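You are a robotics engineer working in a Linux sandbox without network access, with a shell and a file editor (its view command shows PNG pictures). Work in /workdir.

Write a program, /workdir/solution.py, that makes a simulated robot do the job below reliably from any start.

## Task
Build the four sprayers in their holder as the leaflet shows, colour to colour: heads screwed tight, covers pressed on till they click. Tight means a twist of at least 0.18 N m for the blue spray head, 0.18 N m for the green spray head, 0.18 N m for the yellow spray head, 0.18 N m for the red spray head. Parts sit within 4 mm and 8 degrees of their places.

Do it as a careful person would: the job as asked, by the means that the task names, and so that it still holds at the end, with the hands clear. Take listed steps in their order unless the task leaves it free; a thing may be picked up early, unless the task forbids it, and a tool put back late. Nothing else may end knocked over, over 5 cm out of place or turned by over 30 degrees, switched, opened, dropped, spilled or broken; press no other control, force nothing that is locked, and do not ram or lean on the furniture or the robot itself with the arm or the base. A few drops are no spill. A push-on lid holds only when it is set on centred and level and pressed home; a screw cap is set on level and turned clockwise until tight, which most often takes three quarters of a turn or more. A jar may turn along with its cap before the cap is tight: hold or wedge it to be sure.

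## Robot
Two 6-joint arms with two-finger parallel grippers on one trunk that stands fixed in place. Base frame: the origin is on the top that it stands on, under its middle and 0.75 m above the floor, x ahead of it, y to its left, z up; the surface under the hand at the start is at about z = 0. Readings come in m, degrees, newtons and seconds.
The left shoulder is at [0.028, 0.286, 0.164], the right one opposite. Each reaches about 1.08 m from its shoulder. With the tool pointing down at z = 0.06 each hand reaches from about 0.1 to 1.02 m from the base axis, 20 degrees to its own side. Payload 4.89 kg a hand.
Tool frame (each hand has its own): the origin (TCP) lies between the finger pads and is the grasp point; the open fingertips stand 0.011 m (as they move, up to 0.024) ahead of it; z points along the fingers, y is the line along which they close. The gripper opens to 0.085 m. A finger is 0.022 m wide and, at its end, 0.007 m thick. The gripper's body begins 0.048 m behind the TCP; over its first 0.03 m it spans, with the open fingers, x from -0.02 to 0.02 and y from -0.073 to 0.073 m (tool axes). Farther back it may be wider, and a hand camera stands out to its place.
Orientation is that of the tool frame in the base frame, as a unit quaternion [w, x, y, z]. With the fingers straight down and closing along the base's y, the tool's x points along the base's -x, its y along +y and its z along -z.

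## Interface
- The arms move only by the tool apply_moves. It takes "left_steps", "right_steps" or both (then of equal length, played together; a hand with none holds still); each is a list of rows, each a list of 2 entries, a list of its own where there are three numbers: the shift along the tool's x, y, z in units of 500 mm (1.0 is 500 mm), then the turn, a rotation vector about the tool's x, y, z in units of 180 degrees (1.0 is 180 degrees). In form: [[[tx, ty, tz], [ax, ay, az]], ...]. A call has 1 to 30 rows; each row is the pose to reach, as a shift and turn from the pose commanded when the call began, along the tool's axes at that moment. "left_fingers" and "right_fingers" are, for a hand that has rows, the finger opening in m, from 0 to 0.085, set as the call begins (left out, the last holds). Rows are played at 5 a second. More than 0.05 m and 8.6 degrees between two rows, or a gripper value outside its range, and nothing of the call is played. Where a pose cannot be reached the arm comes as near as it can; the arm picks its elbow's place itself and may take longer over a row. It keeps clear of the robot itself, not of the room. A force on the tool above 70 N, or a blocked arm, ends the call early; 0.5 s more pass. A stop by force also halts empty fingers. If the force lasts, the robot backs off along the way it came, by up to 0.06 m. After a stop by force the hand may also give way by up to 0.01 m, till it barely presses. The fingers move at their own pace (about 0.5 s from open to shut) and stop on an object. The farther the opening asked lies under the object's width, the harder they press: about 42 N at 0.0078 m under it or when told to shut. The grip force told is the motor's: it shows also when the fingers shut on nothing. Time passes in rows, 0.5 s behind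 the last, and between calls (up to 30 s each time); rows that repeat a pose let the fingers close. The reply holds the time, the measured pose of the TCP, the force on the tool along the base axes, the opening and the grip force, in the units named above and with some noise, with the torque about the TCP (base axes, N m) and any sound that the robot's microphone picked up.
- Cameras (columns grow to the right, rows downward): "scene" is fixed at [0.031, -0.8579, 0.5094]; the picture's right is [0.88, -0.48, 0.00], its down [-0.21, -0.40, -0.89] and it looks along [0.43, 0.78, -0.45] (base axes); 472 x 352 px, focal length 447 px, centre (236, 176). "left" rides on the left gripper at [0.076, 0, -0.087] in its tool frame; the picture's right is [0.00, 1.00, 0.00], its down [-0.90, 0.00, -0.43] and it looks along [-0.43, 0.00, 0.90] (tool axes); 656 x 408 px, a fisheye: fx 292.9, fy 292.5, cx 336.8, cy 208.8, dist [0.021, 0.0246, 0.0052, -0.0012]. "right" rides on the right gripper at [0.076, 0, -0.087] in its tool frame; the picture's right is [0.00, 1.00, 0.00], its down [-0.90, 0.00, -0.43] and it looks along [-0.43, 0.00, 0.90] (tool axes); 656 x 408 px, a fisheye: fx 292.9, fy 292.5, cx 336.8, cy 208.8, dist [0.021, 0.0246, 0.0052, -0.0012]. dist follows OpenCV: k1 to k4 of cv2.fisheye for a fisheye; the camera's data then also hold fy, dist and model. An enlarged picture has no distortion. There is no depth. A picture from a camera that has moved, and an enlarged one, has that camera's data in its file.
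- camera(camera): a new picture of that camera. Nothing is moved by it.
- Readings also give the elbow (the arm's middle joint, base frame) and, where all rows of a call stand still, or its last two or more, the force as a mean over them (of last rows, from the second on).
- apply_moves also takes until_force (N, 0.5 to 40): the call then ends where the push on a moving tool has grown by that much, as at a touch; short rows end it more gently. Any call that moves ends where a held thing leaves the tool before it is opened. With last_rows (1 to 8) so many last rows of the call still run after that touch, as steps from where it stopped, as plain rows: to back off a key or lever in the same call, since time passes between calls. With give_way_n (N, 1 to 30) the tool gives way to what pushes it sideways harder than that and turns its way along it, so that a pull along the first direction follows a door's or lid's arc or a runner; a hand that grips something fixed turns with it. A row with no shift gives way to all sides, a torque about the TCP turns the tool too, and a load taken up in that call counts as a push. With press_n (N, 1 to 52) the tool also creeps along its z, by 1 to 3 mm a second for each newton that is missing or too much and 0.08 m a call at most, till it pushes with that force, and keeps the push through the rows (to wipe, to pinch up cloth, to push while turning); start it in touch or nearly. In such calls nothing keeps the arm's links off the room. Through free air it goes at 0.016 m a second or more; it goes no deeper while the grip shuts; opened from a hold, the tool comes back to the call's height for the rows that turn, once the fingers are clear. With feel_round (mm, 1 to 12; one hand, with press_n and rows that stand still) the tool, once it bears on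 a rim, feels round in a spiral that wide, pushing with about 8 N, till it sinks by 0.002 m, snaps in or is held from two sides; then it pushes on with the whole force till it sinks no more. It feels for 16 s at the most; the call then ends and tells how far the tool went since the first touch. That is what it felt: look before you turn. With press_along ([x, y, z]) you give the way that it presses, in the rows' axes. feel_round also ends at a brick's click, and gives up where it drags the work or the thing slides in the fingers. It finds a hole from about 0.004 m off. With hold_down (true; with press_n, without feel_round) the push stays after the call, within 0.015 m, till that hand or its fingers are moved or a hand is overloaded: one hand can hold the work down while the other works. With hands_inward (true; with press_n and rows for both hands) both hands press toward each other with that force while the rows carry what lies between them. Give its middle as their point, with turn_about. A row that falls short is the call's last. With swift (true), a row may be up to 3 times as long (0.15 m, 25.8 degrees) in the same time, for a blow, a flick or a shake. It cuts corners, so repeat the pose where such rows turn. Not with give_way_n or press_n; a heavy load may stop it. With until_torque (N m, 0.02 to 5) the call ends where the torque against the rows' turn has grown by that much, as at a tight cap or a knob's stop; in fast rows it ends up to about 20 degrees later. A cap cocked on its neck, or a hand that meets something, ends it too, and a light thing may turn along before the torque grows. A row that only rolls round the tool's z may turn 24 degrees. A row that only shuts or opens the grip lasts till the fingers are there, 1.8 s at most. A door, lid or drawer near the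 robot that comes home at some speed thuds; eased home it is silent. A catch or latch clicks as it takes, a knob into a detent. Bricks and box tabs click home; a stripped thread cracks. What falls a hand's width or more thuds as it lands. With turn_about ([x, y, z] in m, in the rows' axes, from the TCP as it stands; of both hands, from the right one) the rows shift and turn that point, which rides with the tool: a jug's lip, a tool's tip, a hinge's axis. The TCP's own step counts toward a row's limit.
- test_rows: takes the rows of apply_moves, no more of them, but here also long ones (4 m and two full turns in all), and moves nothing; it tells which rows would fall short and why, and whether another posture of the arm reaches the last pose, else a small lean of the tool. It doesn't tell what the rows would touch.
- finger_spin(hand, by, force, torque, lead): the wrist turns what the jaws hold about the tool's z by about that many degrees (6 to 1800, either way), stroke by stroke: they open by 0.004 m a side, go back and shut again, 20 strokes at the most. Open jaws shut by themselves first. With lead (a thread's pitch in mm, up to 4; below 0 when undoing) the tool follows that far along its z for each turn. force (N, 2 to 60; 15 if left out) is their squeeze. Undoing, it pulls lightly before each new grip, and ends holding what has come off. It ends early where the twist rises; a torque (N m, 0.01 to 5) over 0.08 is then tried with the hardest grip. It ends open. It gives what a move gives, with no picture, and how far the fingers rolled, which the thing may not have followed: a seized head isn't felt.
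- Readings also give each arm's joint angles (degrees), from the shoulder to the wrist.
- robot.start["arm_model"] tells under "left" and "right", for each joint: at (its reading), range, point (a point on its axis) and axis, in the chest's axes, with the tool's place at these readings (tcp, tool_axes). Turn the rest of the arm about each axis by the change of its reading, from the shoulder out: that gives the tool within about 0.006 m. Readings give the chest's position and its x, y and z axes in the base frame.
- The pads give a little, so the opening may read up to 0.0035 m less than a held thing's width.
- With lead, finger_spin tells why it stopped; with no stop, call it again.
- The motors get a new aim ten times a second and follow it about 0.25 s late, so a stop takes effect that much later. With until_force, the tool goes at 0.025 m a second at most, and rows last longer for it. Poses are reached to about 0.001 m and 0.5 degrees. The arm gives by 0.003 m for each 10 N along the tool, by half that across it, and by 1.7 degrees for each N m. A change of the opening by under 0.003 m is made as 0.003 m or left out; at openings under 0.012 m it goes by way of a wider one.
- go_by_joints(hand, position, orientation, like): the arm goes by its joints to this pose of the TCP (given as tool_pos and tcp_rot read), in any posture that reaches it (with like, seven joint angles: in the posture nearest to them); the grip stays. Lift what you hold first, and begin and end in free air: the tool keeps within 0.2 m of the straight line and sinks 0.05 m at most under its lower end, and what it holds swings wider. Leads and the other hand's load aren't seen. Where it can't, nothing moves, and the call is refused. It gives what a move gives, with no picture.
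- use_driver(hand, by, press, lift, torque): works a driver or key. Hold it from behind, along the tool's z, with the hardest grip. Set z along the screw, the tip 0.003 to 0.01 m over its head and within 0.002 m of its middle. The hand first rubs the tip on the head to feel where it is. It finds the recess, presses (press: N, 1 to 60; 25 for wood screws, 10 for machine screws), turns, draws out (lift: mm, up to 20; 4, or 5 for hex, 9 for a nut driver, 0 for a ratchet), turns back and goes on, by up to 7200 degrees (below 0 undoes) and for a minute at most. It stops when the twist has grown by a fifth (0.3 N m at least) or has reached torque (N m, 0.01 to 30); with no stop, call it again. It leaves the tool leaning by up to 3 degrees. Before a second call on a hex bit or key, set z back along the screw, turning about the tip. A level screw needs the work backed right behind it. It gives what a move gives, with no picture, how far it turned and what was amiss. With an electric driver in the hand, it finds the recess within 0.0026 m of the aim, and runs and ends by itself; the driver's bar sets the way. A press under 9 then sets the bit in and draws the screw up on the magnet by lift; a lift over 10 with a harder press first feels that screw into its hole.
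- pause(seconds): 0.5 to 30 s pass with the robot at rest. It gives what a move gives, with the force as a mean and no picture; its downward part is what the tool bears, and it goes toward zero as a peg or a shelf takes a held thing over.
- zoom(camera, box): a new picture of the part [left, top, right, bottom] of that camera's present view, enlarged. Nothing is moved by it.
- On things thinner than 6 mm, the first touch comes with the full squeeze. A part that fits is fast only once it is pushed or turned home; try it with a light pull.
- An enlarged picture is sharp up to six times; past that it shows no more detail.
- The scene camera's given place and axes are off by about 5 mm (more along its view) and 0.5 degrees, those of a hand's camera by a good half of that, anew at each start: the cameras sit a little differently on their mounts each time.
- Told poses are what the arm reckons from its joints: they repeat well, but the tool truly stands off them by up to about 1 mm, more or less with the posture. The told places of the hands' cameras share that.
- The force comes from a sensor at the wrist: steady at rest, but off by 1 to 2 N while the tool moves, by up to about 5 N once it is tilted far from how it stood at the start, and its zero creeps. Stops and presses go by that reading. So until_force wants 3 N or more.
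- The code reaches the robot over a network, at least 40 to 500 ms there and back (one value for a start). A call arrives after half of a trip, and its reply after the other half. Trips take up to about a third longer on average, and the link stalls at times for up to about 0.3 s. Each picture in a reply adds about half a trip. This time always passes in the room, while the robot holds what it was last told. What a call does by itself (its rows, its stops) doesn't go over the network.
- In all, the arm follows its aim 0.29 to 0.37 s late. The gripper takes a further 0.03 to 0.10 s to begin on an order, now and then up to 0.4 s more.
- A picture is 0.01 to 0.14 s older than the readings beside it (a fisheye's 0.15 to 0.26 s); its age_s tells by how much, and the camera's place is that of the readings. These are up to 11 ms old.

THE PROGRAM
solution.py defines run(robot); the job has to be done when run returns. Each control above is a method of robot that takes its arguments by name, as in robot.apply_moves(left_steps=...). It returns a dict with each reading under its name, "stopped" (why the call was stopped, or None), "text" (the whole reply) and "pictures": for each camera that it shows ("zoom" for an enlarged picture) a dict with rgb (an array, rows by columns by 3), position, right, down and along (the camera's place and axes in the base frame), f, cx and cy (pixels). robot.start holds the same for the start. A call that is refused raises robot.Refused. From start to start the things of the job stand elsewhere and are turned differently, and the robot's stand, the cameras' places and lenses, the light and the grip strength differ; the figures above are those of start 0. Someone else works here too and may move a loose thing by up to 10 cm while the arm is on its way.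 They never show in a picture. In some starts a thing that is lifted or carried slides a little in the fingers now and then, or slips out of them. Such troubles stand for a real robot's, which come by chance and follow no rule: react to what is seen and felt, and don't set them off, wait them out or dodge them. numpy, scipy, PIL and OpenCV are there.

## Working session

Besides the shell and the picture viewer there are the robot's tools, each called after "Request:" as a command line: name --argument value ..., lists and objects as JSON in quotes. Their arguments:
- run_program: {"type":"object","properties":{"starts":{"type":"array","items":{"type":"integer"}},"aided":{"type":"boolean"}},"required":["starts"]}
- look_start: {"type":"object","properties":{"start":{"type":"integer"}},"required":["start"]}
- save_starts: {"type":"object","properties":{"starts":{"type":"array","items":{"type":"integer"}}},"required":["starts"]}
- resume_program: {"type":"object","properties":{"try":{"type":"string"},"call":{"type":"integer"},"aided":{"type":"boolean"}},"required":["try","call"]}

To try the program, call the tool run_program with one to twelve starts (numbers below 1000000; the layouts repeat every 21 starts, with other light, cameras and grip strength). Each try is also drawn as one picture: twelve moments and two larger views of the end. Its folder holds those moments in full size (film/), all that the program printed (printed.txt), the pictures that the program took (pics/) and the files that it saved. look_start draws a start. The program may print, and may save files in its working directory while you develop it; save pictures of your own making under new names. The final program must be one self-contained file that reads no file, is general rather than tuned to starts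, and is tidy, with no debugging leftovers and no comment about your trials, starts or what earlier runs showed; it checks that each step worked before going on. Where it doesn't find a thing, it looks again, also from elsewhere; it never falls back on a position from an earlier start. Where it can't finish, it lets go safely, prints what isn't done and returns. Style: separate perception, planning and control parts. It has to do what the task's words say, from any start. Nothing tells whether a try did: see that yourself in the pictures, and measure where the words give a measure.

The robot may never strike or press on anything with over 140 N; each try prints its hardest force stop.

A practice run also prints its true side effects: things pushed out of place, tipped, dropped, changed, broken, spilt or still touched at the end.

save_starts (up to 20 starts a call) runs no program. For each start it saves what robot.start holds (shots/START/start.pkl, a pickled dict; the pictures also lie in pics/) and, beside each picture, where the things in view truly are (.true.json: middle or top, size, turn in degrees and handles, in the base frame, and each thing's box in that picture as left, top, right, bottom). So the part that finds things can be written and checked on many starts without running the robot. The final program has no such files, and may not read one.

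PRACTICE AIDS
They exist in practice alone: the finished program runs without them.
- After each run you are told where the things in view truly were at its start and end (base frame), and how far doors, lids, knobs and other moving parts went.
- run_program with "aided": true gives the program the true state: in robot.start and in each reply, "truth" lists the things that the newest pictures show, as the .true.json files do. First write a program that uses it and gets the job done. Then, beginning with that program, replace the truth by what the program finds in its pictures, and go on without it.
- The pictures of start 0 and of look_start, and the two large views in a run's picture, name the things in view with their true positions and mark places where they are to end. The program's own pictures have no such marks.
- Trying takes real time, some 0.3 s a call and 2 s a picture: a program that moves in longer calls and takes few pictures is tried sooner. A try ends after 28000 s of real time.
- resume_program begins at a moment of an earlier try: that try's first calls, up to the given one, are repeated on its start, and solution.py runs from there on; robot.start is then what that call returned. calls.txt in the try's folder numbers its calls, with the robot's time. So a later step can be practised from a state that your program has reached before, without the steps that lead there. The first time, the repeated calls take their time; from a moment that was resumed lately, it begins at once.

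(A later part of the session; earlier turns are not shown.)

```bash
cd /workdir && sed -e 's/head pan.*$//' runs/021_start9/log.txt > /tmp/l9.txt; grep -n -E "^(==|!!|--)" /tmp/l9.txt | cut -c1-170 | head -130
```

```text
40:== advance bottle ['red', 'yellow', 'green', 'blue'] after call 38 cpu 34
41:-- pick red bottle [430 -50 73] left cost 0.1 slant 0 w 44 open 64 release 64 to [343.9 -235.0 6.2]
60:== advance bottle ['yellow', 'green', 'blue'] after call 52 cpu 34
61:-- pick yellow bottle [432 -539 73] right cost 0.4 slant 0 w 44 open 64 release 64 to [343.8 -125.4 6.2]
81:== advance bottle ['green', 'blue'] after call 67 cpu 35
82:-- pick green bottle [421 69 73] left cost 0.2 slant 0 w 44 open 64 release 64 to [343.6 -15.8 6.2]
104:== advance bottle ['blue'] after call 83 cpu 35
105:-- pick blue bottle [267 -62 73] left cost 0.1 slant 0 w 44 open 64 release 64 to [343.5 93.8 6.2]
125:== advance neck ring ['red', 'yellow', 'green', 'blue'] after call 98 cpu 36
126:-- pick red neck ring [469 -446 6] right cost 3.0 slant 10 w 41 open 61 release 61 to [343.9 -235.0 122.2]
148:== advance neck ring ['yellow', 'green', 'blue'] after call 114 cpu 37
149:-- pick yellow neck ring [220 -258 6] left cost 0.9 slant 0 w 41 open 61 release 61 to [343.8 -125.4 122.2]
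174:== advance neck ring ['green', 'blue'] after call 132 cpu 38
175:-- pick green neck ring [467 -207 5] right cost 1.0 slant 0 w 41 open 61 release 61 to [343.6 -15.8 122.2]
198:== advance neck ring ['blue'] after call 150 cpu 39
199:-- pick blue neck ring [257 -157 5] left cost 1.4 slant 0 w 41 open 61 release 61 to [343.5 93.8 122.2]
221:== advance dip tube ['red', 'yellow', 'green', 'blue'] after call 167 cpu 41
222:-- pick dip tube [266 -382 84] left cost 0.8 slant 0 w 12 open 32 release 32 to [343.9 -235.0 16.2]
232:!! TROUBLE the left arm did not arrive: stopped in row 3 (left hand): the held thing left the tool; the commanded pose is now the measured one
233:== advance dip tube ['red', 'yellow', 'green', 'blue'] after call 174 cpu 41
243:-- pick dip tube [270 -381 83] left cost 0.8 slant 0 w 12 open 32 release 32 to [343.9 -235.0 16.2]
254:!! TROUBLE the fingers did not close on the dip tube as they should
256:== advance dip tube ['red', 'yellow', 'green', 'blue'] after call 188 cpu 43
270:-- pick dip tube [268 -382 79] left cost 0.9 slant 1 w 12 open 32 release 32 to [343.9 -235.0 16.2]
293:== advance dip tube ['yellow', 'green', 'blue'] after call 212 cpu 46
294:-- pick dip tube [402 -382 83] right cost 0.7 slant 0 w 12 open 32 release 32 to [343.8 -125.4 16.2]
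306:!! TROUBLE the right arm did not arrive: stopped in row 3 (right hand): the held thing left the tool; the commanded pose is now the measured one
307:== advance dip tube ['yellow', 'green', 'blue'] after call 220 cpu 47
315:-- pick dip tube [403 -380 83] right cost 0.7 slant 0 w 12 open 32 release 32 to [343.8 -125.4 16.2]
326:!! TROUBLE the right arm did not arrive: stopped in row 3 (right hand): the held thing left the tool; the commanded pose is now the measured one
327:== advance dip tube ['yellow', 'green', 'blue'] after call 231 cpu 47
335:-- pick dip tube [401 -383 83] right cost 0.7 slant 0 w 12 open 32 release 32 to [343.8 -125.4 16.2]
346:!! TROUBLE the right arm did not arrive: stopped in row 3 (right hand): the held thing left the tool; the commanded pose is now the measured one
347:== advance dip tube ['yellow', 'green', 'blue'] after call 242 cpu 48
355:-- pick dip tube [405 -381 83] right cost 0.7 slant 0 w 12 open 32 release 32 to [343.8 -125.4 16.2]
377:== advance dip tube ['green', 'blue'] after call 260 cpu 49
378:-- pick dip tube [336 -381 83] left cost 0.6 slant 0 w 12 open 32 release 32 to [343.6 -15.8 16.2]
399:== advance dip tube ['blue'] after call 275 cpu 49
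400:-- pick dip tube [472 -382 83] right cost 0.8 slant 0 w 12 open 32 release 32 to [343.5 93.8 16.2]
420:== advance spray head ['red', 'yellow', 'green', 'blue'] after call 290 cpu 50
421:-- pick red spray head [487 179 29] left cost 0.3 slant 0 w 24 open 44 release 44 to [343.9 -235.0 134.2]
454:!! TROUBLE the red spray head does not go onto its seat
465:== advance spray head ['red', 'yellow', 'green', 'blue'] after call 321 cpu 51
466:-- pick red spray head [200 -240 30] left cost 0.3 slant 0 w 24 open 44 release 44 to [343.9 -235.0 134.2]
520:-- screwed red spray head heading -125.7 Tz 1.08
525:== advance spray head ['yellow', 'green', 'blue'] after call 373 cpu 52
526:-- pick yellow spray head [530 267 29] right cost 1.0 slant 0 w 24 open 44 release 44 to [343.8 -125.4 134.2]
579:-- screwed yellow spray head heading -96.9 Tz 0.86
584:== advance spray head ['green', 'blue'] after call 423 cpu 53
585:-- pick green spray head [295 233 37] right cost 0.6 slant 0 w 24 open 44 release 44 to [343.6 -15.8 134.2]
619:!! TROUBLE the green spray head does not go onto its seat
629:== advance spray head ['green', 'blue'] after call 456 cpu 54
630:-- pick green spray head [200 40 30] right cost 0.4 slant 0 w 24 open 44 release 44 to [343.6 -15.8 134.2]
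662:!! TROUBLE the green spray head does not go onto its seat
672:== advance spray head ['green', 'blue'] after call 489 cpu 55
673:-- pick green spray head [260 400 31] right cost 0.2 slant 0 w 24 open 44 release 44 to [343.6 -15.8 134.2]
720:-- screwed green spray head heading -96.1 Tz 1.01
725:== advance spray head ['blue'] after call 534 cpu 55
726:-- pick blue spray head [395 179 29] right cost 0.7 slant 2 w 24 open 44 release 44 to [343.5 93.8 134.2]
760:!! TROUBLE the blue spray head does not go onto its seat
770:== advance spray head ['blue'] after call 569 cpu 56
771:-- pick blue spray head [260 400 30] right cost 0.3 slant 0 w 24 open 44 release 44 to [343.5 93.8 134.2]
779:!! TROUBLE the blue spray head is no longer where it was
781:== advance spray head ['blue'] after call 575 cpu 56
790:-- pick blue spray head [250 485 29] right cost 5.7 slant 10 w 78 open 85 release 85 to [271.4 400.0 0.0]
810:== advance spray head ['blue'] after call 595 cpu 57
811:-- pick blue spray head [259 400 31] right cost 0.4 slant 0 w 24 open 44 release 44 to [343.5 93.8 134.2]
840:!! TROUBLE the blue spray head does not go onto its seat
850:== advance spray head ['blue'] after call 625 cpu 58
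851:-- pick blue spray head [260 400 30] right cost 0.4 slant 0 w 24 open 44 release 44 to [343.5 93.8 134.2]
945:-- screwed blue spray head heading -97.4 Tz 1.08
950:== advance pump cover ['red', 'yellow', 'green', 'blue'] after call 717 cpu 59
951:-- pick red pump cover [99 -58 8] left cost 3.3 slant 10 w 26 open 46 release 46 to [341.9 -238.3 183.1]
975:!! TROUBLE the left arm did not arrive: it fell short
976:== advance pump cover ['red', 'yellow', 'green', 'blue'] after call 736 cpu 62
977:-- pick red pump cover [343 -240 189] left cost 1.2 slant 0 w 26 open 46 release 46 to [341.7 -239.1 183.1]
989:!! TROUBLE the red spray head is not in its place
1000:== advance pump cover ['red', 'yellow', 'green', 'blue'] after call 751 cpu 62
1080:!! TROUBLE the red spray head is nowhere to be seen
1081:== advance pump cover ['red', 'yellow', 'green', 'blue'] after call 810 cpu 252
1162:!! TROUBLE the red pump cover is nowhere to be seen
1163:== advance pump cover ['red', 'yellow', 'green', 'blue'] after call 871 cpu 490
1230:!! TROUBLE the red pump cover is nowhere to be seen
1231:== advance pump cover ['red', 'yellow', 'green', 'blue'] after call 921 cpu 609
1298:!! TROUBLE the red pump cover is nowhere to be seen
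1299:== advance pump cover ['red', 'yellow', 'green', 'blue'] after call 971 cpu 725
1366:!! TROUBLE the red pump cover is nowhere to be seen
1367:== advance pump cover ['red', 'yellow', 'green', 'blue'] after call 1021 cpu 836
1434:!! TROUBLE the red pump cover is nowhere to be seen
1435:== advance pump cover ['red', 'yellow', 'green', 'blue'] after call 1071 cpu 978
1502:!! TROUBLE the red pump cover is nowhere to be seen
1503:== advance pump cover ['red', 'yellow', 'green', 'blue'] after call 1121 cpu 1110
1570:!! TROUBLE the red pump cover is nowhere to be seen
1571:== advance pump cover ['red', 'yellow', 'green', 'blue'] after call 1171 cpu 1251
1638:!! TROUBLE the red pump cover is nowhere to be seen
1639:== advance pump cover ['red', 'yellow', 'green', 'blue'] after call 1221 cpu 1364
1706:!! TROUBLE the red pump cover is nowhere to be seen
1707:== advance pump cover ['red', 'yellow', 'green', 'blue'] after call 1271 cpu 1498
1774:!! TROUBLE the red pump cover is nowhere to be seen
1775:== advance pump cover ['red', 'yellow', 'green', 'blue'] after call 1321 cpu 1617
1842:!! TROUBLE the red pump cover is nowhere to be seen
1843:== advance pump cover ['red', 'yellow', 'green', 'blue'] after call 1371 cpu 1732
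1910:!! TROUBLE the red pump cover is nowhere to be seen
```

```bash
cd /workdir && sed -n '221,293p' /tmp/l9.txt | cut -c1-220; echo ......; sed -n '420,525p' /tmp/l9.txt | cut -c1-260
```

```text
== advance dip tube ['red', 'yellow', 'green', 'blue'] after call 167 cpu 41
-- pick dip tube [266 -382 84] left cost 0.8 slant 0 w 12 open 32 release 32 to [343.9 -235.0 16.2]
  #168 t406 l 15 {'left_fingers': 0.032} [264.2 -380.9 194.6] yaw 85.5 F [-0.2 -0.1 -0.1] Tz 0.02 w 32.0 0 q 152   
  #169 zoom left
     fit dip tube 53/54 moved [-1.0 0.3 -0.0] [-0.0 -0.0 -3.2] ERR [-1.5 -1.4 0.5] yaw 0.0 tilt 0.0/1
     fit dip tube 42/42 moved [-1.5 0.1 -0.0] [-0.0 -0.0 2.6] ERR [-2.0 -0.6 0.5] yaw 0.0 tilt 0.0/0
  #170 t408 l 1  [265.4 -381.7 196.2] yaw 82.2 F [-0.6 -0.3 -0.4] Tz 0.01 w 32.0 0 q 148   
  #171 t410 l 4 {'until_force': 5} [265.4 -382.0 178.1] yaw 82.2 F [-0.8 -0.1 -0.6] Tz 0.02 w 32.0 0 q 149   
  #172 t411 l 1 {'left_fingers': 0.0} [265.5 -380.9 178.2] yaw 82.2 F [-0.5 0.1 0.0] Tz 0.01 w 12.0 41 q 148   
  #173 t413 l 1  [265.5 -380.9 178.2] yaw 82.2 F [-0.4 0.1 0.1] Tz 0.02 w 12.0 42 q 148   
  #174 t414 l 11  [304.9 -333.1 265.8] yaw 85.4 F [-0.8 0.0 -0.5] Tz 0.02 w 0.0 34 q 148 stopped in row 3 (left hand): the held thing left the tool; the commanded pose is now the measured one  
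!! TROUBLE the left arm did not arrive: stopped in row 3 (left hand): the held thing left the tool; the commanded pose is now the measured one
== advance dip tube ['red', 'yellow', 'green', 'blue'] after call 174 cpu 41
  #175 t419 l 19  [353.9 202.2 622.9] yaw 75.0 F [-0.2 -0.5 -0.4] Tz 0.01 w 0.0 34 q 90   
  #176 t424 r 21  [278.9 -317.7 339.6] yaw -30.1 F [0.5 1.2 -0.1] Tz 0.00 w 61.2 0 q 21   
  #177 zoom right
  #178 t427 r 6  [404.7 -182.8 339.5] yaw 0.2 F [0.0 0.7 0.2] Tz -0.01 w 61.6 0 q 16   
  #179 zoom right
     fit dip tube 107/107 moved [1.6 -0.2 -0.0] [0.0 0.0 -3.9] ERR [-0.3 -0.8 0.5] yaw 0.0 tilt 0.0/0
     fit dip tube 102/103 moved [0.1 0.1 -0.0] [0.0 -0.0 3.5] ERR [-0.6 -1.7 0.5] yaw 0.0 tilt 0.0/1
     fit dip tube 98/101 moved [0.0 0.2 -0.0] [0.0 0.0 -4.3] ERR [0.2 -1.7 0.5] yaw 0.0 tilt 0.0/0
   detect 2 views: dip tube [270 -381 83] t0
-- pick dip tube [270 -381 83] left cost 0.8 slant 0 w 12 open 32 release 32 to [343.9 -235.0 16.2]
  #180 t432 r 13  [112.5 -59.0 621.8] yaw 44.0 F [0.7 0.9 0.1] Tz 0.00 w 61.2 0 q 16   
  #181 t438 l 22 {'left_fingers': 0.032} [315.7 -342.8 246.6] yaw -89.5 F [-0.7 0.1 0.1] Tz -0.01 w 32.0 0 q -28   
  #182 t440 l 3 {'left_fingers': 0.032} [269.2 -380.4 195.6] yaw -104.2 F [-0.8 0.1 -0.1] Tz 0.01 w 32.0 0 q -38   
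  #183 zoom left
     fit dip tube 56/56 moved [-1.4 0.7 -0.0] [0.0 0.0 1.7] ERR [-0.6 -0.4 0.5] yaw 0.0 tilt 0.0/1
     fit dip tube 44/47 moved [-1.9 0.8 -0.0] [0.0 -0.0 3.7] ERR [-2.2 -0.0 0.5] yaw 0.0 tilt 0.0/0
  #184 t442 l 1  [269.0 -380.7 194.3] yaw -102.8 F [-0.4 0.2 -0.1] Tz 0.02 w 32.0 0 q -37   
  #185 t443 l 4 {'until_force': 5} [268.6 -380.7 178.9] yaw -102.8 F [-0.3 -0.1 -0.3] Tz 0.03 w 32.0 0 q -37   
  #186 t445 l 1 {'left_fingers': 0.0} [268.6 -380.9 180.7] yaw -102.8 F [-0.7 -0.5 3.3] Tz 0.02 w 0.0 32 q -37   
  #187 t446 l 1 {'left_fingers': 0.032} [268.7 -380.8 178.8] yaw -102.8 F [-0.5 -0.1 0.1] Tz 0.02 w 32.0 0 q -37   
!! TROUBLE the fingers did not close on the dip tube as they should
  #188 t448 l 2  [268.6 -380.5 229.0] yaw -102.8 F [0.0 0.0 0.0] Tz 0.01 w 32.0 0 q -37   
== advance dip tube ['red', 'yellow', 'green', 'blue'] after call 188 cpu 43
  #189 t452 l 18  [498.1 163.8 382.8] yaw -51.4 F [-0.2 -0.1 0.0] Tz 0.01 w 32.0 0 q -36   
  #190 t456 r 12  [367.9 -230.1 339.4] yaw 0.2 F [0.2 1.1 0.5] Tz -0.01 w 61.2 0 q 10   
  #191 zoom right
  #192 t460 r 11  [277.7 -559.3 339.5] yaw -30.3 F [0.1 0.7 -0.3] Tz -0.01 w 61.2 0 q -34   the right upper arm leant on something, up to 14 N
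  #193 zoom right
     fit dip tube 104/105 moved [1.7 -1.1 -0.0] [0.0 -0.0 3.6] ERR [-0.5 -1.1 0.5] yaw 0.0 tilt 0.0/0
     fit dip tube 101/101 moved [-0.1 -0.3 -0.0] [0.0 -0.0 -4.0] ERR [-0.8 -2.0 0.5] yaw 0.0 tilt 0.0/1
   detect 2 views: dip tube MISSING
  #194 t464 r 9  [448.9 -392.1 340.5] yaw -60.0 F [0.3 0.8 0.3] Tz 0.01 w 61.2 0 q 44   the right upper arm leant on something, up to 10 N
  #195 zoom right
     fit dip tube 167/172 moved [0.1 0.0 -0.0] [-0.0 -0.0 3.7] ERR [-0.4 -1.0 0.5] yaw 0.0 tilt 0.0/0
     fit dip tube 162/166 moved [0.1 0.1 -0.0] [-0.0 -0.0 -1.5] ERR [-0.7 -1.9 0.5] yaw 0.0 tilt 0.0/1
   detect 3 views: dip tube [268 -382 79] t1
-- pick dip tube [268 -382 79] left cost 0.9 slant 1 w 12 open 32 release 32 to [343.9 -235.0 16.2]
  #196 t471 r 14  [205.5 -85.1 622.3] yaw 1.0 F [0.0 1.6 0.1] Tz 0.00 w 61.2 0 q 44   
  #197 t476 l 20 {'left_fingers': 0.032} [264.3 -381.4 190.0] yaw 82.2 F [-0.5 0.2 0.1] Tz 0.01 w 32.0 0 q 149   
  #198 zoom left
     fit dip tube 43/58 moved [0.6 3.1 0.0] [1.7 2.2 4.6] ERR [-2.0 2.9 -3.9] yaw 0.0 tilt 1.7/0
     fit dip tube 43/44 moved [-1.7 -0.1 -0.0] [-0.0 -0.0 5.0] ERR [-2.1 -1.1 0.5] yaw 0.0 tilt 0.0/0
  #199 t478 l 1  [267.6 -379.4 191.7] yaw 87.3 F [-0.3 -0.3 -0.4] Tz 0.02 w 32.0 0 q 153   
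  #200 t480 l 4 {'until_force': 5} [267.5 -379.4 173.6] yaw 87.1 F [-0.4 -0.1 0.1] Tz 0.03 w 32.0 0 q 153   
  #201 t481 l 1 {'left_fingers': 0.0} [267.6 -379.6 174.3] yaw 87.3 F [-0.6 -0.1 -0.2] Tz 0.03 w 12.0 42 q 153   
  #202 t483 l 3  [267.4 -379.1 275.2] yaw 87.3 F [-0.9 -0.2 -0.6] Tz 0.00 w 12.0 41 q 153   
  #203 t485 r 6  [18.8 -57.0 623.0] yaw 31.1 F [0.2 1.6 -0.7] Tz 0.00 w 61.2 0 q 44   
  #204 t488 l 10  [344.9 -235.1 346.5] yaw 89.8 F [-0.8 -0.5 -0.3] Tz 0.02 w 12.0 42 q 146   
  #205 zoom left
     fit dip tube 17/22 moved [-0.5 0.3 -0.0] [-0.0 0.0 0.0] ERR [-1.5 3.6 -4.5] yaw 0.0 tilt 0.1/1
     fit red neck ring 49/61 moved [-1.3 0.0 0.0] [0.0 -0.0 0.6] ERR [-1.5 -0.2 -0.4] yaw 0.0 tilt 0.3/0
  #206 t490 l 1  [344.0 -236.5 346.5] yaw 89.8 F [-0.8 -0.2 0.3] Tz 0.02 w 12.0 42 q 146   
  #207 t492 l 2  [345.0 -234.8 334.9] yaw 90.3 F [-0.5 -0.1 -0.3] Tz 0.03 w 12.0 42 q 146   
  #208 t499 l 30 {'until_force': 4} [345.5 -234.9 189.9] yaw 90.3 F [-0.7 0.2 0.1] Tz 0.03 w 12.0 42 q 146   
  #209 t500 l 1 {'until_force': 4} [344.3 -235.2 184.7] yaw 90.3 F [-0.6 0.1 0.3] Tz 0.03 w 12.0 42 q 146   
  #210 t501 l 1 {'left_fingers': 0.032} [344.3 -235.1 184.7] yaw 90.3 F [-0.6 -0.3 0.2] Tz 0.03 w 32.4 0 q 146   
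  #211 t503 l 2  [344.1 -235.0 223.7] yaw 90.3 F [-0.3 0.4 0.1] Tz 0.00 w 32.4 0 q 146   
  #212 zoom left
     fit dip tube 15/15 moved [0.0 -2.2 -0.0] [0.0 0.0 -0.0] ERR [-1.0 -1.3 -1.3] yaw 0.0 tilt 0.3/0
== advance dip tube ['yellow', 'green', 'blue'] after call 212 cpu 46
......
== advance spray head ['red', 'yellow', 'green', 'blue'] after call 290 cpu 50
-- pick red spray head [487 179 29] left cost 0.3 slant 0 w 24 open 44 release 44 to [343.9 -235.0 134.2]
  #291 t673 r 22  [-142.5 -184.5 326.6] yaw 87.2 F [0.5 1.8 -0.2] Tz 0.00 w 32.4 0 q 18   
  #292 t675 l 7 {'left_fingers': 0.044} [498.5 178.0 216.9] yaw -1.4 F [-0.1 -0.1 -0.5] Tz 0.03 w 44.4 0 q 12   
  #293 zoom left
     fit red spray head 90/90 moved [0.5 -0.0 0.0] [-0.0 -0.0 0.5] 
     fit blue spray head 49/77 moved [2.2 0.9 0.0] [-0.8 -6.0 -0.6] ERR [1.0 0.8 0.1] yaw -0.0 tilt 6.8/4
     fit yellow spray head 56/62 moved [-0.0 -0.3 0.0] [0.0 -0.0 -0.1] 
  #294 t678 l 5  [499.4 178.4 93.5] yaw -0.8 F [-0.4 -0.2 -0.3] Tz 0.03 w 44.4 0 q 12   
  #295 zoom left
     fit red spray head 80/84 moved [0.1 0.2 0.0] [-0.0 -0.0 0.1] 
     fit yellow spray head 48/48 moved [-0.5 -0.4 -0.0] [0.0 0.0 3.5] 
  #296 t680 l 1  [499.6 178.4 93.6] yaw -0.8 F [-0.7 -0.2 -0.2] Tz 0.03 w 44.4 0 q 12   
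  #297 t682 l 8 {'until_force': 5} [499.5 178.8 56.9] yaw -0.9 F [-0.3 -0.4 -0.1] Tz 0.04 w 44.4 0 q 12   
  #298 t684 l 1 {'left_fingers': 0.0} [499.5 178.7 57.3] yaw -0.9 F [-0.8 -0.3 0.5] Tz 0.03 w 24.8 42 q 12   
  #299 t687 l 6  [498.8 178.9 235.5] yaw -0.9 F [-0.5 -0.3 -0.8] Tz 0.01 w 24.8 42 q 12   
  #300 t690 l 13  [413.2 -234.7 270.6] yaw -0.3 F [0.0 0.8 -0.9] Tz 0.03 w 24.8 41 q 51   
  #301 zoom left
     fit red spray head 60/73 moved [0.3 -0.6 -0.0] [0.0 -0.0 -0.1] 
     fit red dip tube 19/19 moved [-0.1 -2.0 0.0] [0.0 0.0 -0.0] ERR [-1.1 -1.1 -1.3] yaw 0.0 tilt 0.3/0
  #302 t693 l 3  [344.7 -235.2 251.8] yaw 0.2 F [0.0 0.1 -0.7] Tz 0.03 w 24.8 42 q 56   
  #303 t694 l 2  [343.9 -235.3 238.8] yaw -0.3 F [-0.3 -0.2 -0.8] Tz 0.03 w 24.8 42 q 56   
  #304 t697 l 10 {'until_force': 4} [343.9 -235.7 210.2] yaw -0.3 F [-1.2 -0.4 0.8] Tz 0.04 w 24.8 42 q 56 stopped in row 8 (left hand): the force on the tool changed by as much as was asked; the commanded pose now lies on the row's line, as far along as the t
  #305 t715 l 2 {'press_n': 8, 'feel_round': 3} [343.7 -233.6 210.2] yaw -1.0 F [-0.2 -1.2 7.2] Tz 0.04 w 24.8 42 q 55   the left tool went since the first touch: [0.0, 0.0021, 0.0001]
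  #306 t716 l 2  [343.8 -232.7 247.1] yaw 0.1 F [-0.5 -0.5 -0.6] Tz 0.02 w 24.8 41 q 56   
  #307 t718 l 3  [414.2 -234.7 271.7] yaw 0.1 F [-0.6 0.2 -0.3] Tz 0.01 w 24.8 42 q 51   
  #308 zoom left
     fit red spray head 59/77 moved [0.2 -0.1 -0.0] [0.0 -0.0 0.1] 
     fit red dip tube 19/19 moved [-0.3 -0.5 0.0] [0.0 -0.0 0.0] ERR [-1.4 -1.6 -1.3] yaw 0.0 tilt 0.3/0
  #309 t720 l 3  [344.3 -234.6 251.4] yaw -0.3 F [0.3 0.3 -0.5] Tz 0.02 w 24.8 41 q 55   
  #310 t722 l 2  [344.8 -234.9 239.6] yaw 0.1 F [-0.4 0.1 -0.2] Tz 0.04 w 24.8 42 q 56   
  #311 t724 l 11 {'until_force': 4} [344.6 -235.0 210.1] yaw 0.1 F [-0.5 0.0 0.6] Tz 0.05 w 24.8 42 q 56 stopped in row 9 (left hand): the force on the tool changed by as much as was asked; the commanded pose now lies on the row's line, as far along as the too
  #312 t742 l 2 {'press_n': 8, 'feel_round': 3} [342.0 -235.4 209.9] yaw -0.5 F [-0.5 -0.8 5.8] Tz 0.03 w 24.8 42 q 55   the left tool went since the first touch: [-0.0023, -0.0001, 0.0]
  #313 t743 l 2  [341.8 -235.1 247.5] yaw -0.0 F [-0.4 -0.7 -0.5] Tz 0.02 w 24.8 42 q 56   
!! TROUBLE the red spray head does not go onto its seat
  #314 t745 l 1  [341.7 -235.3 265.5] yaw -0.1 F [-0.3 -0.1 -1.1] Tz 0.00 w 24.8 42 q 56   
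  #315 t748 l 11  [210.2 -234.3 122.3] yaw 30.3 F [-0.4 0.2 -0.3] Tz 0.04 w 24.8 42 q 96   
  #316 zoom left
     fit red spray head 57/77 moved [-0.1 0.6 0.0] [0.0 -0.0 -0.1] 
     fit red spray head 80/80 moved [-1.1 0.6 -0.3] [0.0 -4.3 -0.1] 
  #317 t750 l 2  [210.8 -233.3 76.8] yaw 29.8 F [-0.6 -0.3 -0.5] Tz 0.04 w 24.8 42 q 94   
  #318 t752 l 5 {'until_force': 3} [210.4 -233.7 58.0] yaw 29.8 F [-0.4 -0.3 0.5] Tz 0.03 w 24.8 42 q 94 stopped in row 5 (left hand): the force on the tool changed by as much as was asked; the commanded pose now lies on the row's line, as far along as the too
  #319 t754 l 1 {'left_fingers': 0.044} [210.5 -233.6 57.9] yaw 29.8 F [-0.4 0.0 0.0] Tz 0.03 w 44.0 0 q 94   
  #320 t756 l 4  [210.3 -233.4 198.2] yaw 29.8 F [-0.5 0.0 -0.7] Tz 0.01 w 44.0 0 q 94   
  #321 t757 l 1  [210.5 -233.5 226.7] yaw 29.8 F [-0.6 0.2 -0.2] Tz 0.03 w 44.0 0 q 94   
== advance spray head ['red', 'yellow', 'green', 'blue'] after call 321 cpu 51
-- pick red spray head [200 -240 30] left cost 0.3 slant 0 w 24 open 44 release 44 to [343.9 -235.0 134.2]
  #322 t758 l 2 {'left_fingers': 0.044} [209.8 -234.1 219.0] yaw 29.8 F [-0.1 0.0 -0.5] Tz 0.04 w 44.0 0 q 95   
  #323 zoom left
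     fit red spray head 88/88 moved [0.0 -0.3 0.0] [-0.0 -0.0 -0.1] 
  #324 t761 l 5  [210.3 -234.4 94.0] yaw 29.8 F [-0.9 0.2 0.6] Tz 0.03 w 44.0 0 q 96   
  #325 zoom left
     fit red spray head 85/85 moved [-0.1 -0.1 0.0] [0.0 -0.0 0.0] 
  #326 t763 l 1  [209.2 -234.3 94.2] yaw 30.4 F [-0.6 -0.1 -0.1] Tz 0.03 w 44.0 0 q 96   
  #327 t766 l 8 {'until_force': 5} [210.1 -234.5 58.9] yaw 29.8 F [-0.3 -0.7 -0.3] Tz 0.05 w 44.0 0 q 96   
  #328 t767 l 1 {'left_fingers': 0.0} [209.9 -234.6 59.3] yaw 29.8 F [-0.5 -0.7 0.2] Tz 0.03 w 24.8 42 q 95   
  #329 t770 l 6  [210.8 -234.3 234.7] yaw 29.8 F [-0.4 0.1 -1.1] Tz 0.02 w 24.8 42 q 95   
  #330 t772 l 7  [413.8 -235.5 269.8] yaw 0.2 F [-0.6 -0.4 -0.7] Tz 0.02 w 24.8 41 q 51   
  #331 zoom left
     fit red spray head 68/77 moved [0.8 -0.5 0.0] [0.0 -0.0 0.2] 
     fit red dip tube 19/19 moved [0.8 -1.1 0.0] [0.0 0.0 0.0] ERR [-1.2 -1.3 -1.3] yaw 0.0 tilt 0.3/0
  #332 t774 l 3  [345.2 -234.5 252.2] yaw 0.3 F [-0.4 -0.3 -0.6] Tz 0.03 w 24.8 42 q 56   
  #333 t776 l 2  [344.6 -235.8 238.6] yaw -0.3 F [-0.4 -0.4 -0.7] Tz 0.03 w 24.8 42 q 56   
  #334 t778 l 10 {'until_force': 4} [344.3 -235.7 211.1] yaw -0.3 F [-0.7 -0.3 1.1] Tz 0.02 w 24.8 42 q 56 stopped in row 8 (left hand): the force on the tool changed by as much as was asked; the commanded pose now lies on the row's line, as far along as the t
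  #335 t796 l 2 {'press_n': 8, 'feel_round': 3} [344.3 -233.4 198.4] yaw -1.0 F [-0.7 -0.3 0.2] Tz 0.02 w 24.8 42 q 54 stopped in row 2 (left hand): it sank and bears again, or is held from two sides; the commanded pose is now the measured one  the left tool w
  #336 t801 l 21 {'press_n': 5, 'until_torque': 0.25} [344.8 -237.7 197.2] yaw -166.2 F [0.8 1.7 2.7] Tz 0.06 w 24.8 42 q -110   
  #337 t804 l 8 {'press_n': 5, 'until_torque': 0.25} [342.9 -236.7 196.5] yaw 136.3 F [0.2 1.4 4.9] Tz 0.06 w 24.8 42 q -168   
  #338 t806 l 1 {'left_fingers': 0.044} [342.4 -237.1 196.6] yaw 136.2 F [-0.3 -0.5 -0.9] Tz 0.03 w 44.0 0 q -168   
  #339 t811 l 23  [345.2 -238.2 233.7] yaw -59.6 F [0.0 -0.2 -0.5] Tz 0.03 w 44.0 0 q -4   
  #340 t813 l 2  [345.7 -237.3 236.4] yaw -43.3 F [-0.4 -0.7 -0.8] Tz 0.03 w 44.0 0 q 12   
  #341 t815 l 8 {'until_force': 4} [344.7 -237.4 196.8] yaw -43.9 F [-0.6 -0.4 -0.3] Tz 0.05 w 44.0 0 q 12   
  #342 t817 l 1 {'left_fingers': 0.0} [345.1 -237.4 197.0] yaw -43.9 F [-0.6 -0.2 0.2] Tz 0.05 w 24.8 42 q 12   
  #343 t822 l 21 {'press_n': 5, 'until_torque': 0.25} [342.8 -234.2 195.6] yaw 151.0 F [0.0 0.1 6.1] Tz 0.07 w 24.8 42 q -153   
  #344 t824 l 1 {'left_fingers': 0.044} [342.7 -234.4 195.6] yaw 151.0 F [-0.3 -0.7 -0.6] Tz 0.04 w 44.0 0 q -153   
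  #345 t830 l 23  [344.7 -233.3 232.9] yaw -44.6 F [-0.3 0.5 -0.7] Tz 0.04 w 44.0 0 q 11   
  #346 t832 l 2  [346.4 -234.0 236.1] yaw -28.8 F [-0.7 -0.3 -0.3] Tz 0.02 w 44.0 0 q 27   
  #347 t834 l 9 {'until_force': 4} [345.3 -233.9 195.8] yaw -29.0 F [-0.5 -0.3 -0.3] Tz 0.02 w 44.0 0 q 27   
  #348 t836 l 1 {'left_fingers': 0.0} [345.0 -233.8 196.1] yaw -29.0 F [-0.7 -0.2 0.1] Tz 0.04 w 24.8 42 q 27   
  #349 t842 l 21 {'press_n': 5, 'until_torque': 0.25} [344.1 -236.8 194.3] yaw 166.0 F [0.8 0.7 5.3] Tz 0.07 w 24.8 42 q -138   
  #350 t844 l 1 {'left_fingers': 0.044} [344.0 -236.8 194.2] yaw 166.0 F [-0.4 -0.2 -0.2] Tz 0.04 w 44.0 0 q -138   
  #351 t849 l 23  [345.2 -236.3 232.0] yaw -29.7 F [-0.9 -0.6 -0.4] Tz 0.03 w 44.0 0 q 26   
  #352 t851 l 2  [346.1 -235.2 234.2] yaw -14.0 F [-0.5 -0.3 -1.0] Tz 0.02 w 44.0 0 q 41   
  #353 t853 l 8 {'until_force': 4} [345.7 -236.5 194.3] yaw -14.1 F [0.0 0.0 -0.3] Tz 0.03 w 44.0 0 q 41   
  #354 t855 l 1 {'left_fingers': 0.0} [345.6 -235.8 194.4] yaw -14.1 F [-0.6 0.0 -0.1] Tz 0.04 w 24.8 41 q 41   
  #355 t857 l 5 {'press_n': 5, 'until_torque': 0.25} [345.5 -236.0 193.6] yaw -51.4 F [-0.7 0.4 3.5] Tz 0.06 w 24.8 42 q 4   
  #356 t864 l 30 {'press_n': 5, 'until_torque': 0.15} [344.7 -237.6 192.9] yaw -94.9 F [-0.5 0.6 4.2] Tz 0.08 w 24.8 42 q -39   
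  #357 t866 l 1 {'press_n': 5, 'until_torque': 0.15} [344.5 -236.4 192.7] yaw -96.4 F [0.0 0.4 3.2] Tz 0.06 w 24.8 42 q -41   
  #358 t872 l 30 {'press_n': 5, 'until_torque': 0.15} [343.8 -237.4 193.2] yaw -124.3 F [-0.6 -0.2 1.2] Tz 0.02 w 24.8 42 q -68 stopped in row 21 (left hand): the torque grew by the amount asked; the commanded pose is now the measured one  
  #359 t873 l 0 {'seconds': 0.5} [343.9 -237.3 193.3] yaw -124.3 F [-0.9 -0.2 1.8] Tz 0.02 w 24.8 42 q -68   
  #360 t874 l 30 {'press_n': 5, 'until_torque': 0.15} [344.0 -237.1 193.4] yaw -125.5 F [-0.3 0.2 2.1] Tz 0.00 w 24.8 42 q -70 stopped in row 3 (left hand): the torque grew by the amount asked; the commanded pose is now the measured one  
  #361 t876 l 0 {'seconds': 0.5} [344.0 -237.1 193.5] yaw -125.4 F [-0.2 0.0 1.3] Tz 0.00 w 24.8 42 q -70   
  #362 t877 l 30 {'press_n': 5, 'until_torque': 0.15} [344.0 -237.0 193.5] yaw -125.9 F [-0.3 0.1 1.1] Tz 0.06 w 24.8 42 q -70 stopped in row 3 (left hand): the torque grew by the amount asked; the commanded pose is now the measured one  
  #363 t879 l 0 {'seconds': 0.5} [344.0 -237.0 193.6] yaw -125.8 F [-0.5 -0.1 0.9] Tz 0.05 w 24.8 42 q -70   
  #364 t880 l 30 {'press_n': 5, 'until_torque': 0.15} [343.9 -236.9 193.7] yaw -125.9 F [-0.3 -0.2 0.1] Tz 0.12 w 24.8 42 q -70 stopped in row 3 (left hand): the torque grew by the amount asked; the commanded pose is now the measured one  
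  #365 t881 l 0 {'seconds': 0.5} [343.9 -236.7 194.0] yaw -125.7 F [-0.6 0.2 0.3] Tz 0.12 w 24.8 42 q -70   
  #366 t883 l 30 {'press_n': 5, 'until_torque': 0.15} [343.9 -236.6 193.9] yaw -125.7 F [-0.7 0.1 0.2] Tz 0.14 w 24.8 42 q -70 stopped in row 3 (left hand): the torque grew by the amount asked; the commanded pose is now the measured one  
  #367 t884 l 0 {'seconds': 0.5} [343.9 -236.6 194.2] yaw -125.7 F [-0.8 0.4 1.0] Tz 0.15 w 24.8 41 q -70   
  #368 t886 l 0 {'seconds': 0.5} [343.9 -236.6 194.2] yaw -125.7 F [-0.4 0.0 0.7] Tz 0.13 w 24.8 42 q -70   
  #369 t887 l 3  [344.1 -236.5 194.3] yaw -126.9 F [-0.6 0.2 -0.5] Tz 1.08 w 25.2 42 q -71   
  #370 t889 l 0 {'seconds': 0.5} [344.1 -236.5 194.3] yaw -127.1 F [-0.7 0.6 -0.6] Tz 1.08 w 25.2 42 q -71   
-- screwed red spray head heading -125.7 Tz 1.08
  #371 t890 l 1 {'left_fingers': 0.044} [344.1 -236.5 194.3] yaw -129.1 F [0.0 0.2 -0.1] Tz 0.02 w 44.4 0 q -73   
  #372 t892 l 2  [343.8 -236.4 250.5] yaw -129.1 F [-0.3 -0.4 -1.0] Tz 0.03 w 44.4 0 q -73   
  #373 zoom left
     fit red spray head 61/79 moved [0.5 0.2 0.0] [-0.0 0.0 4.0] 
== advance spray head ['yellow', 'green', 'blue'] after call 373 cpu 52
```

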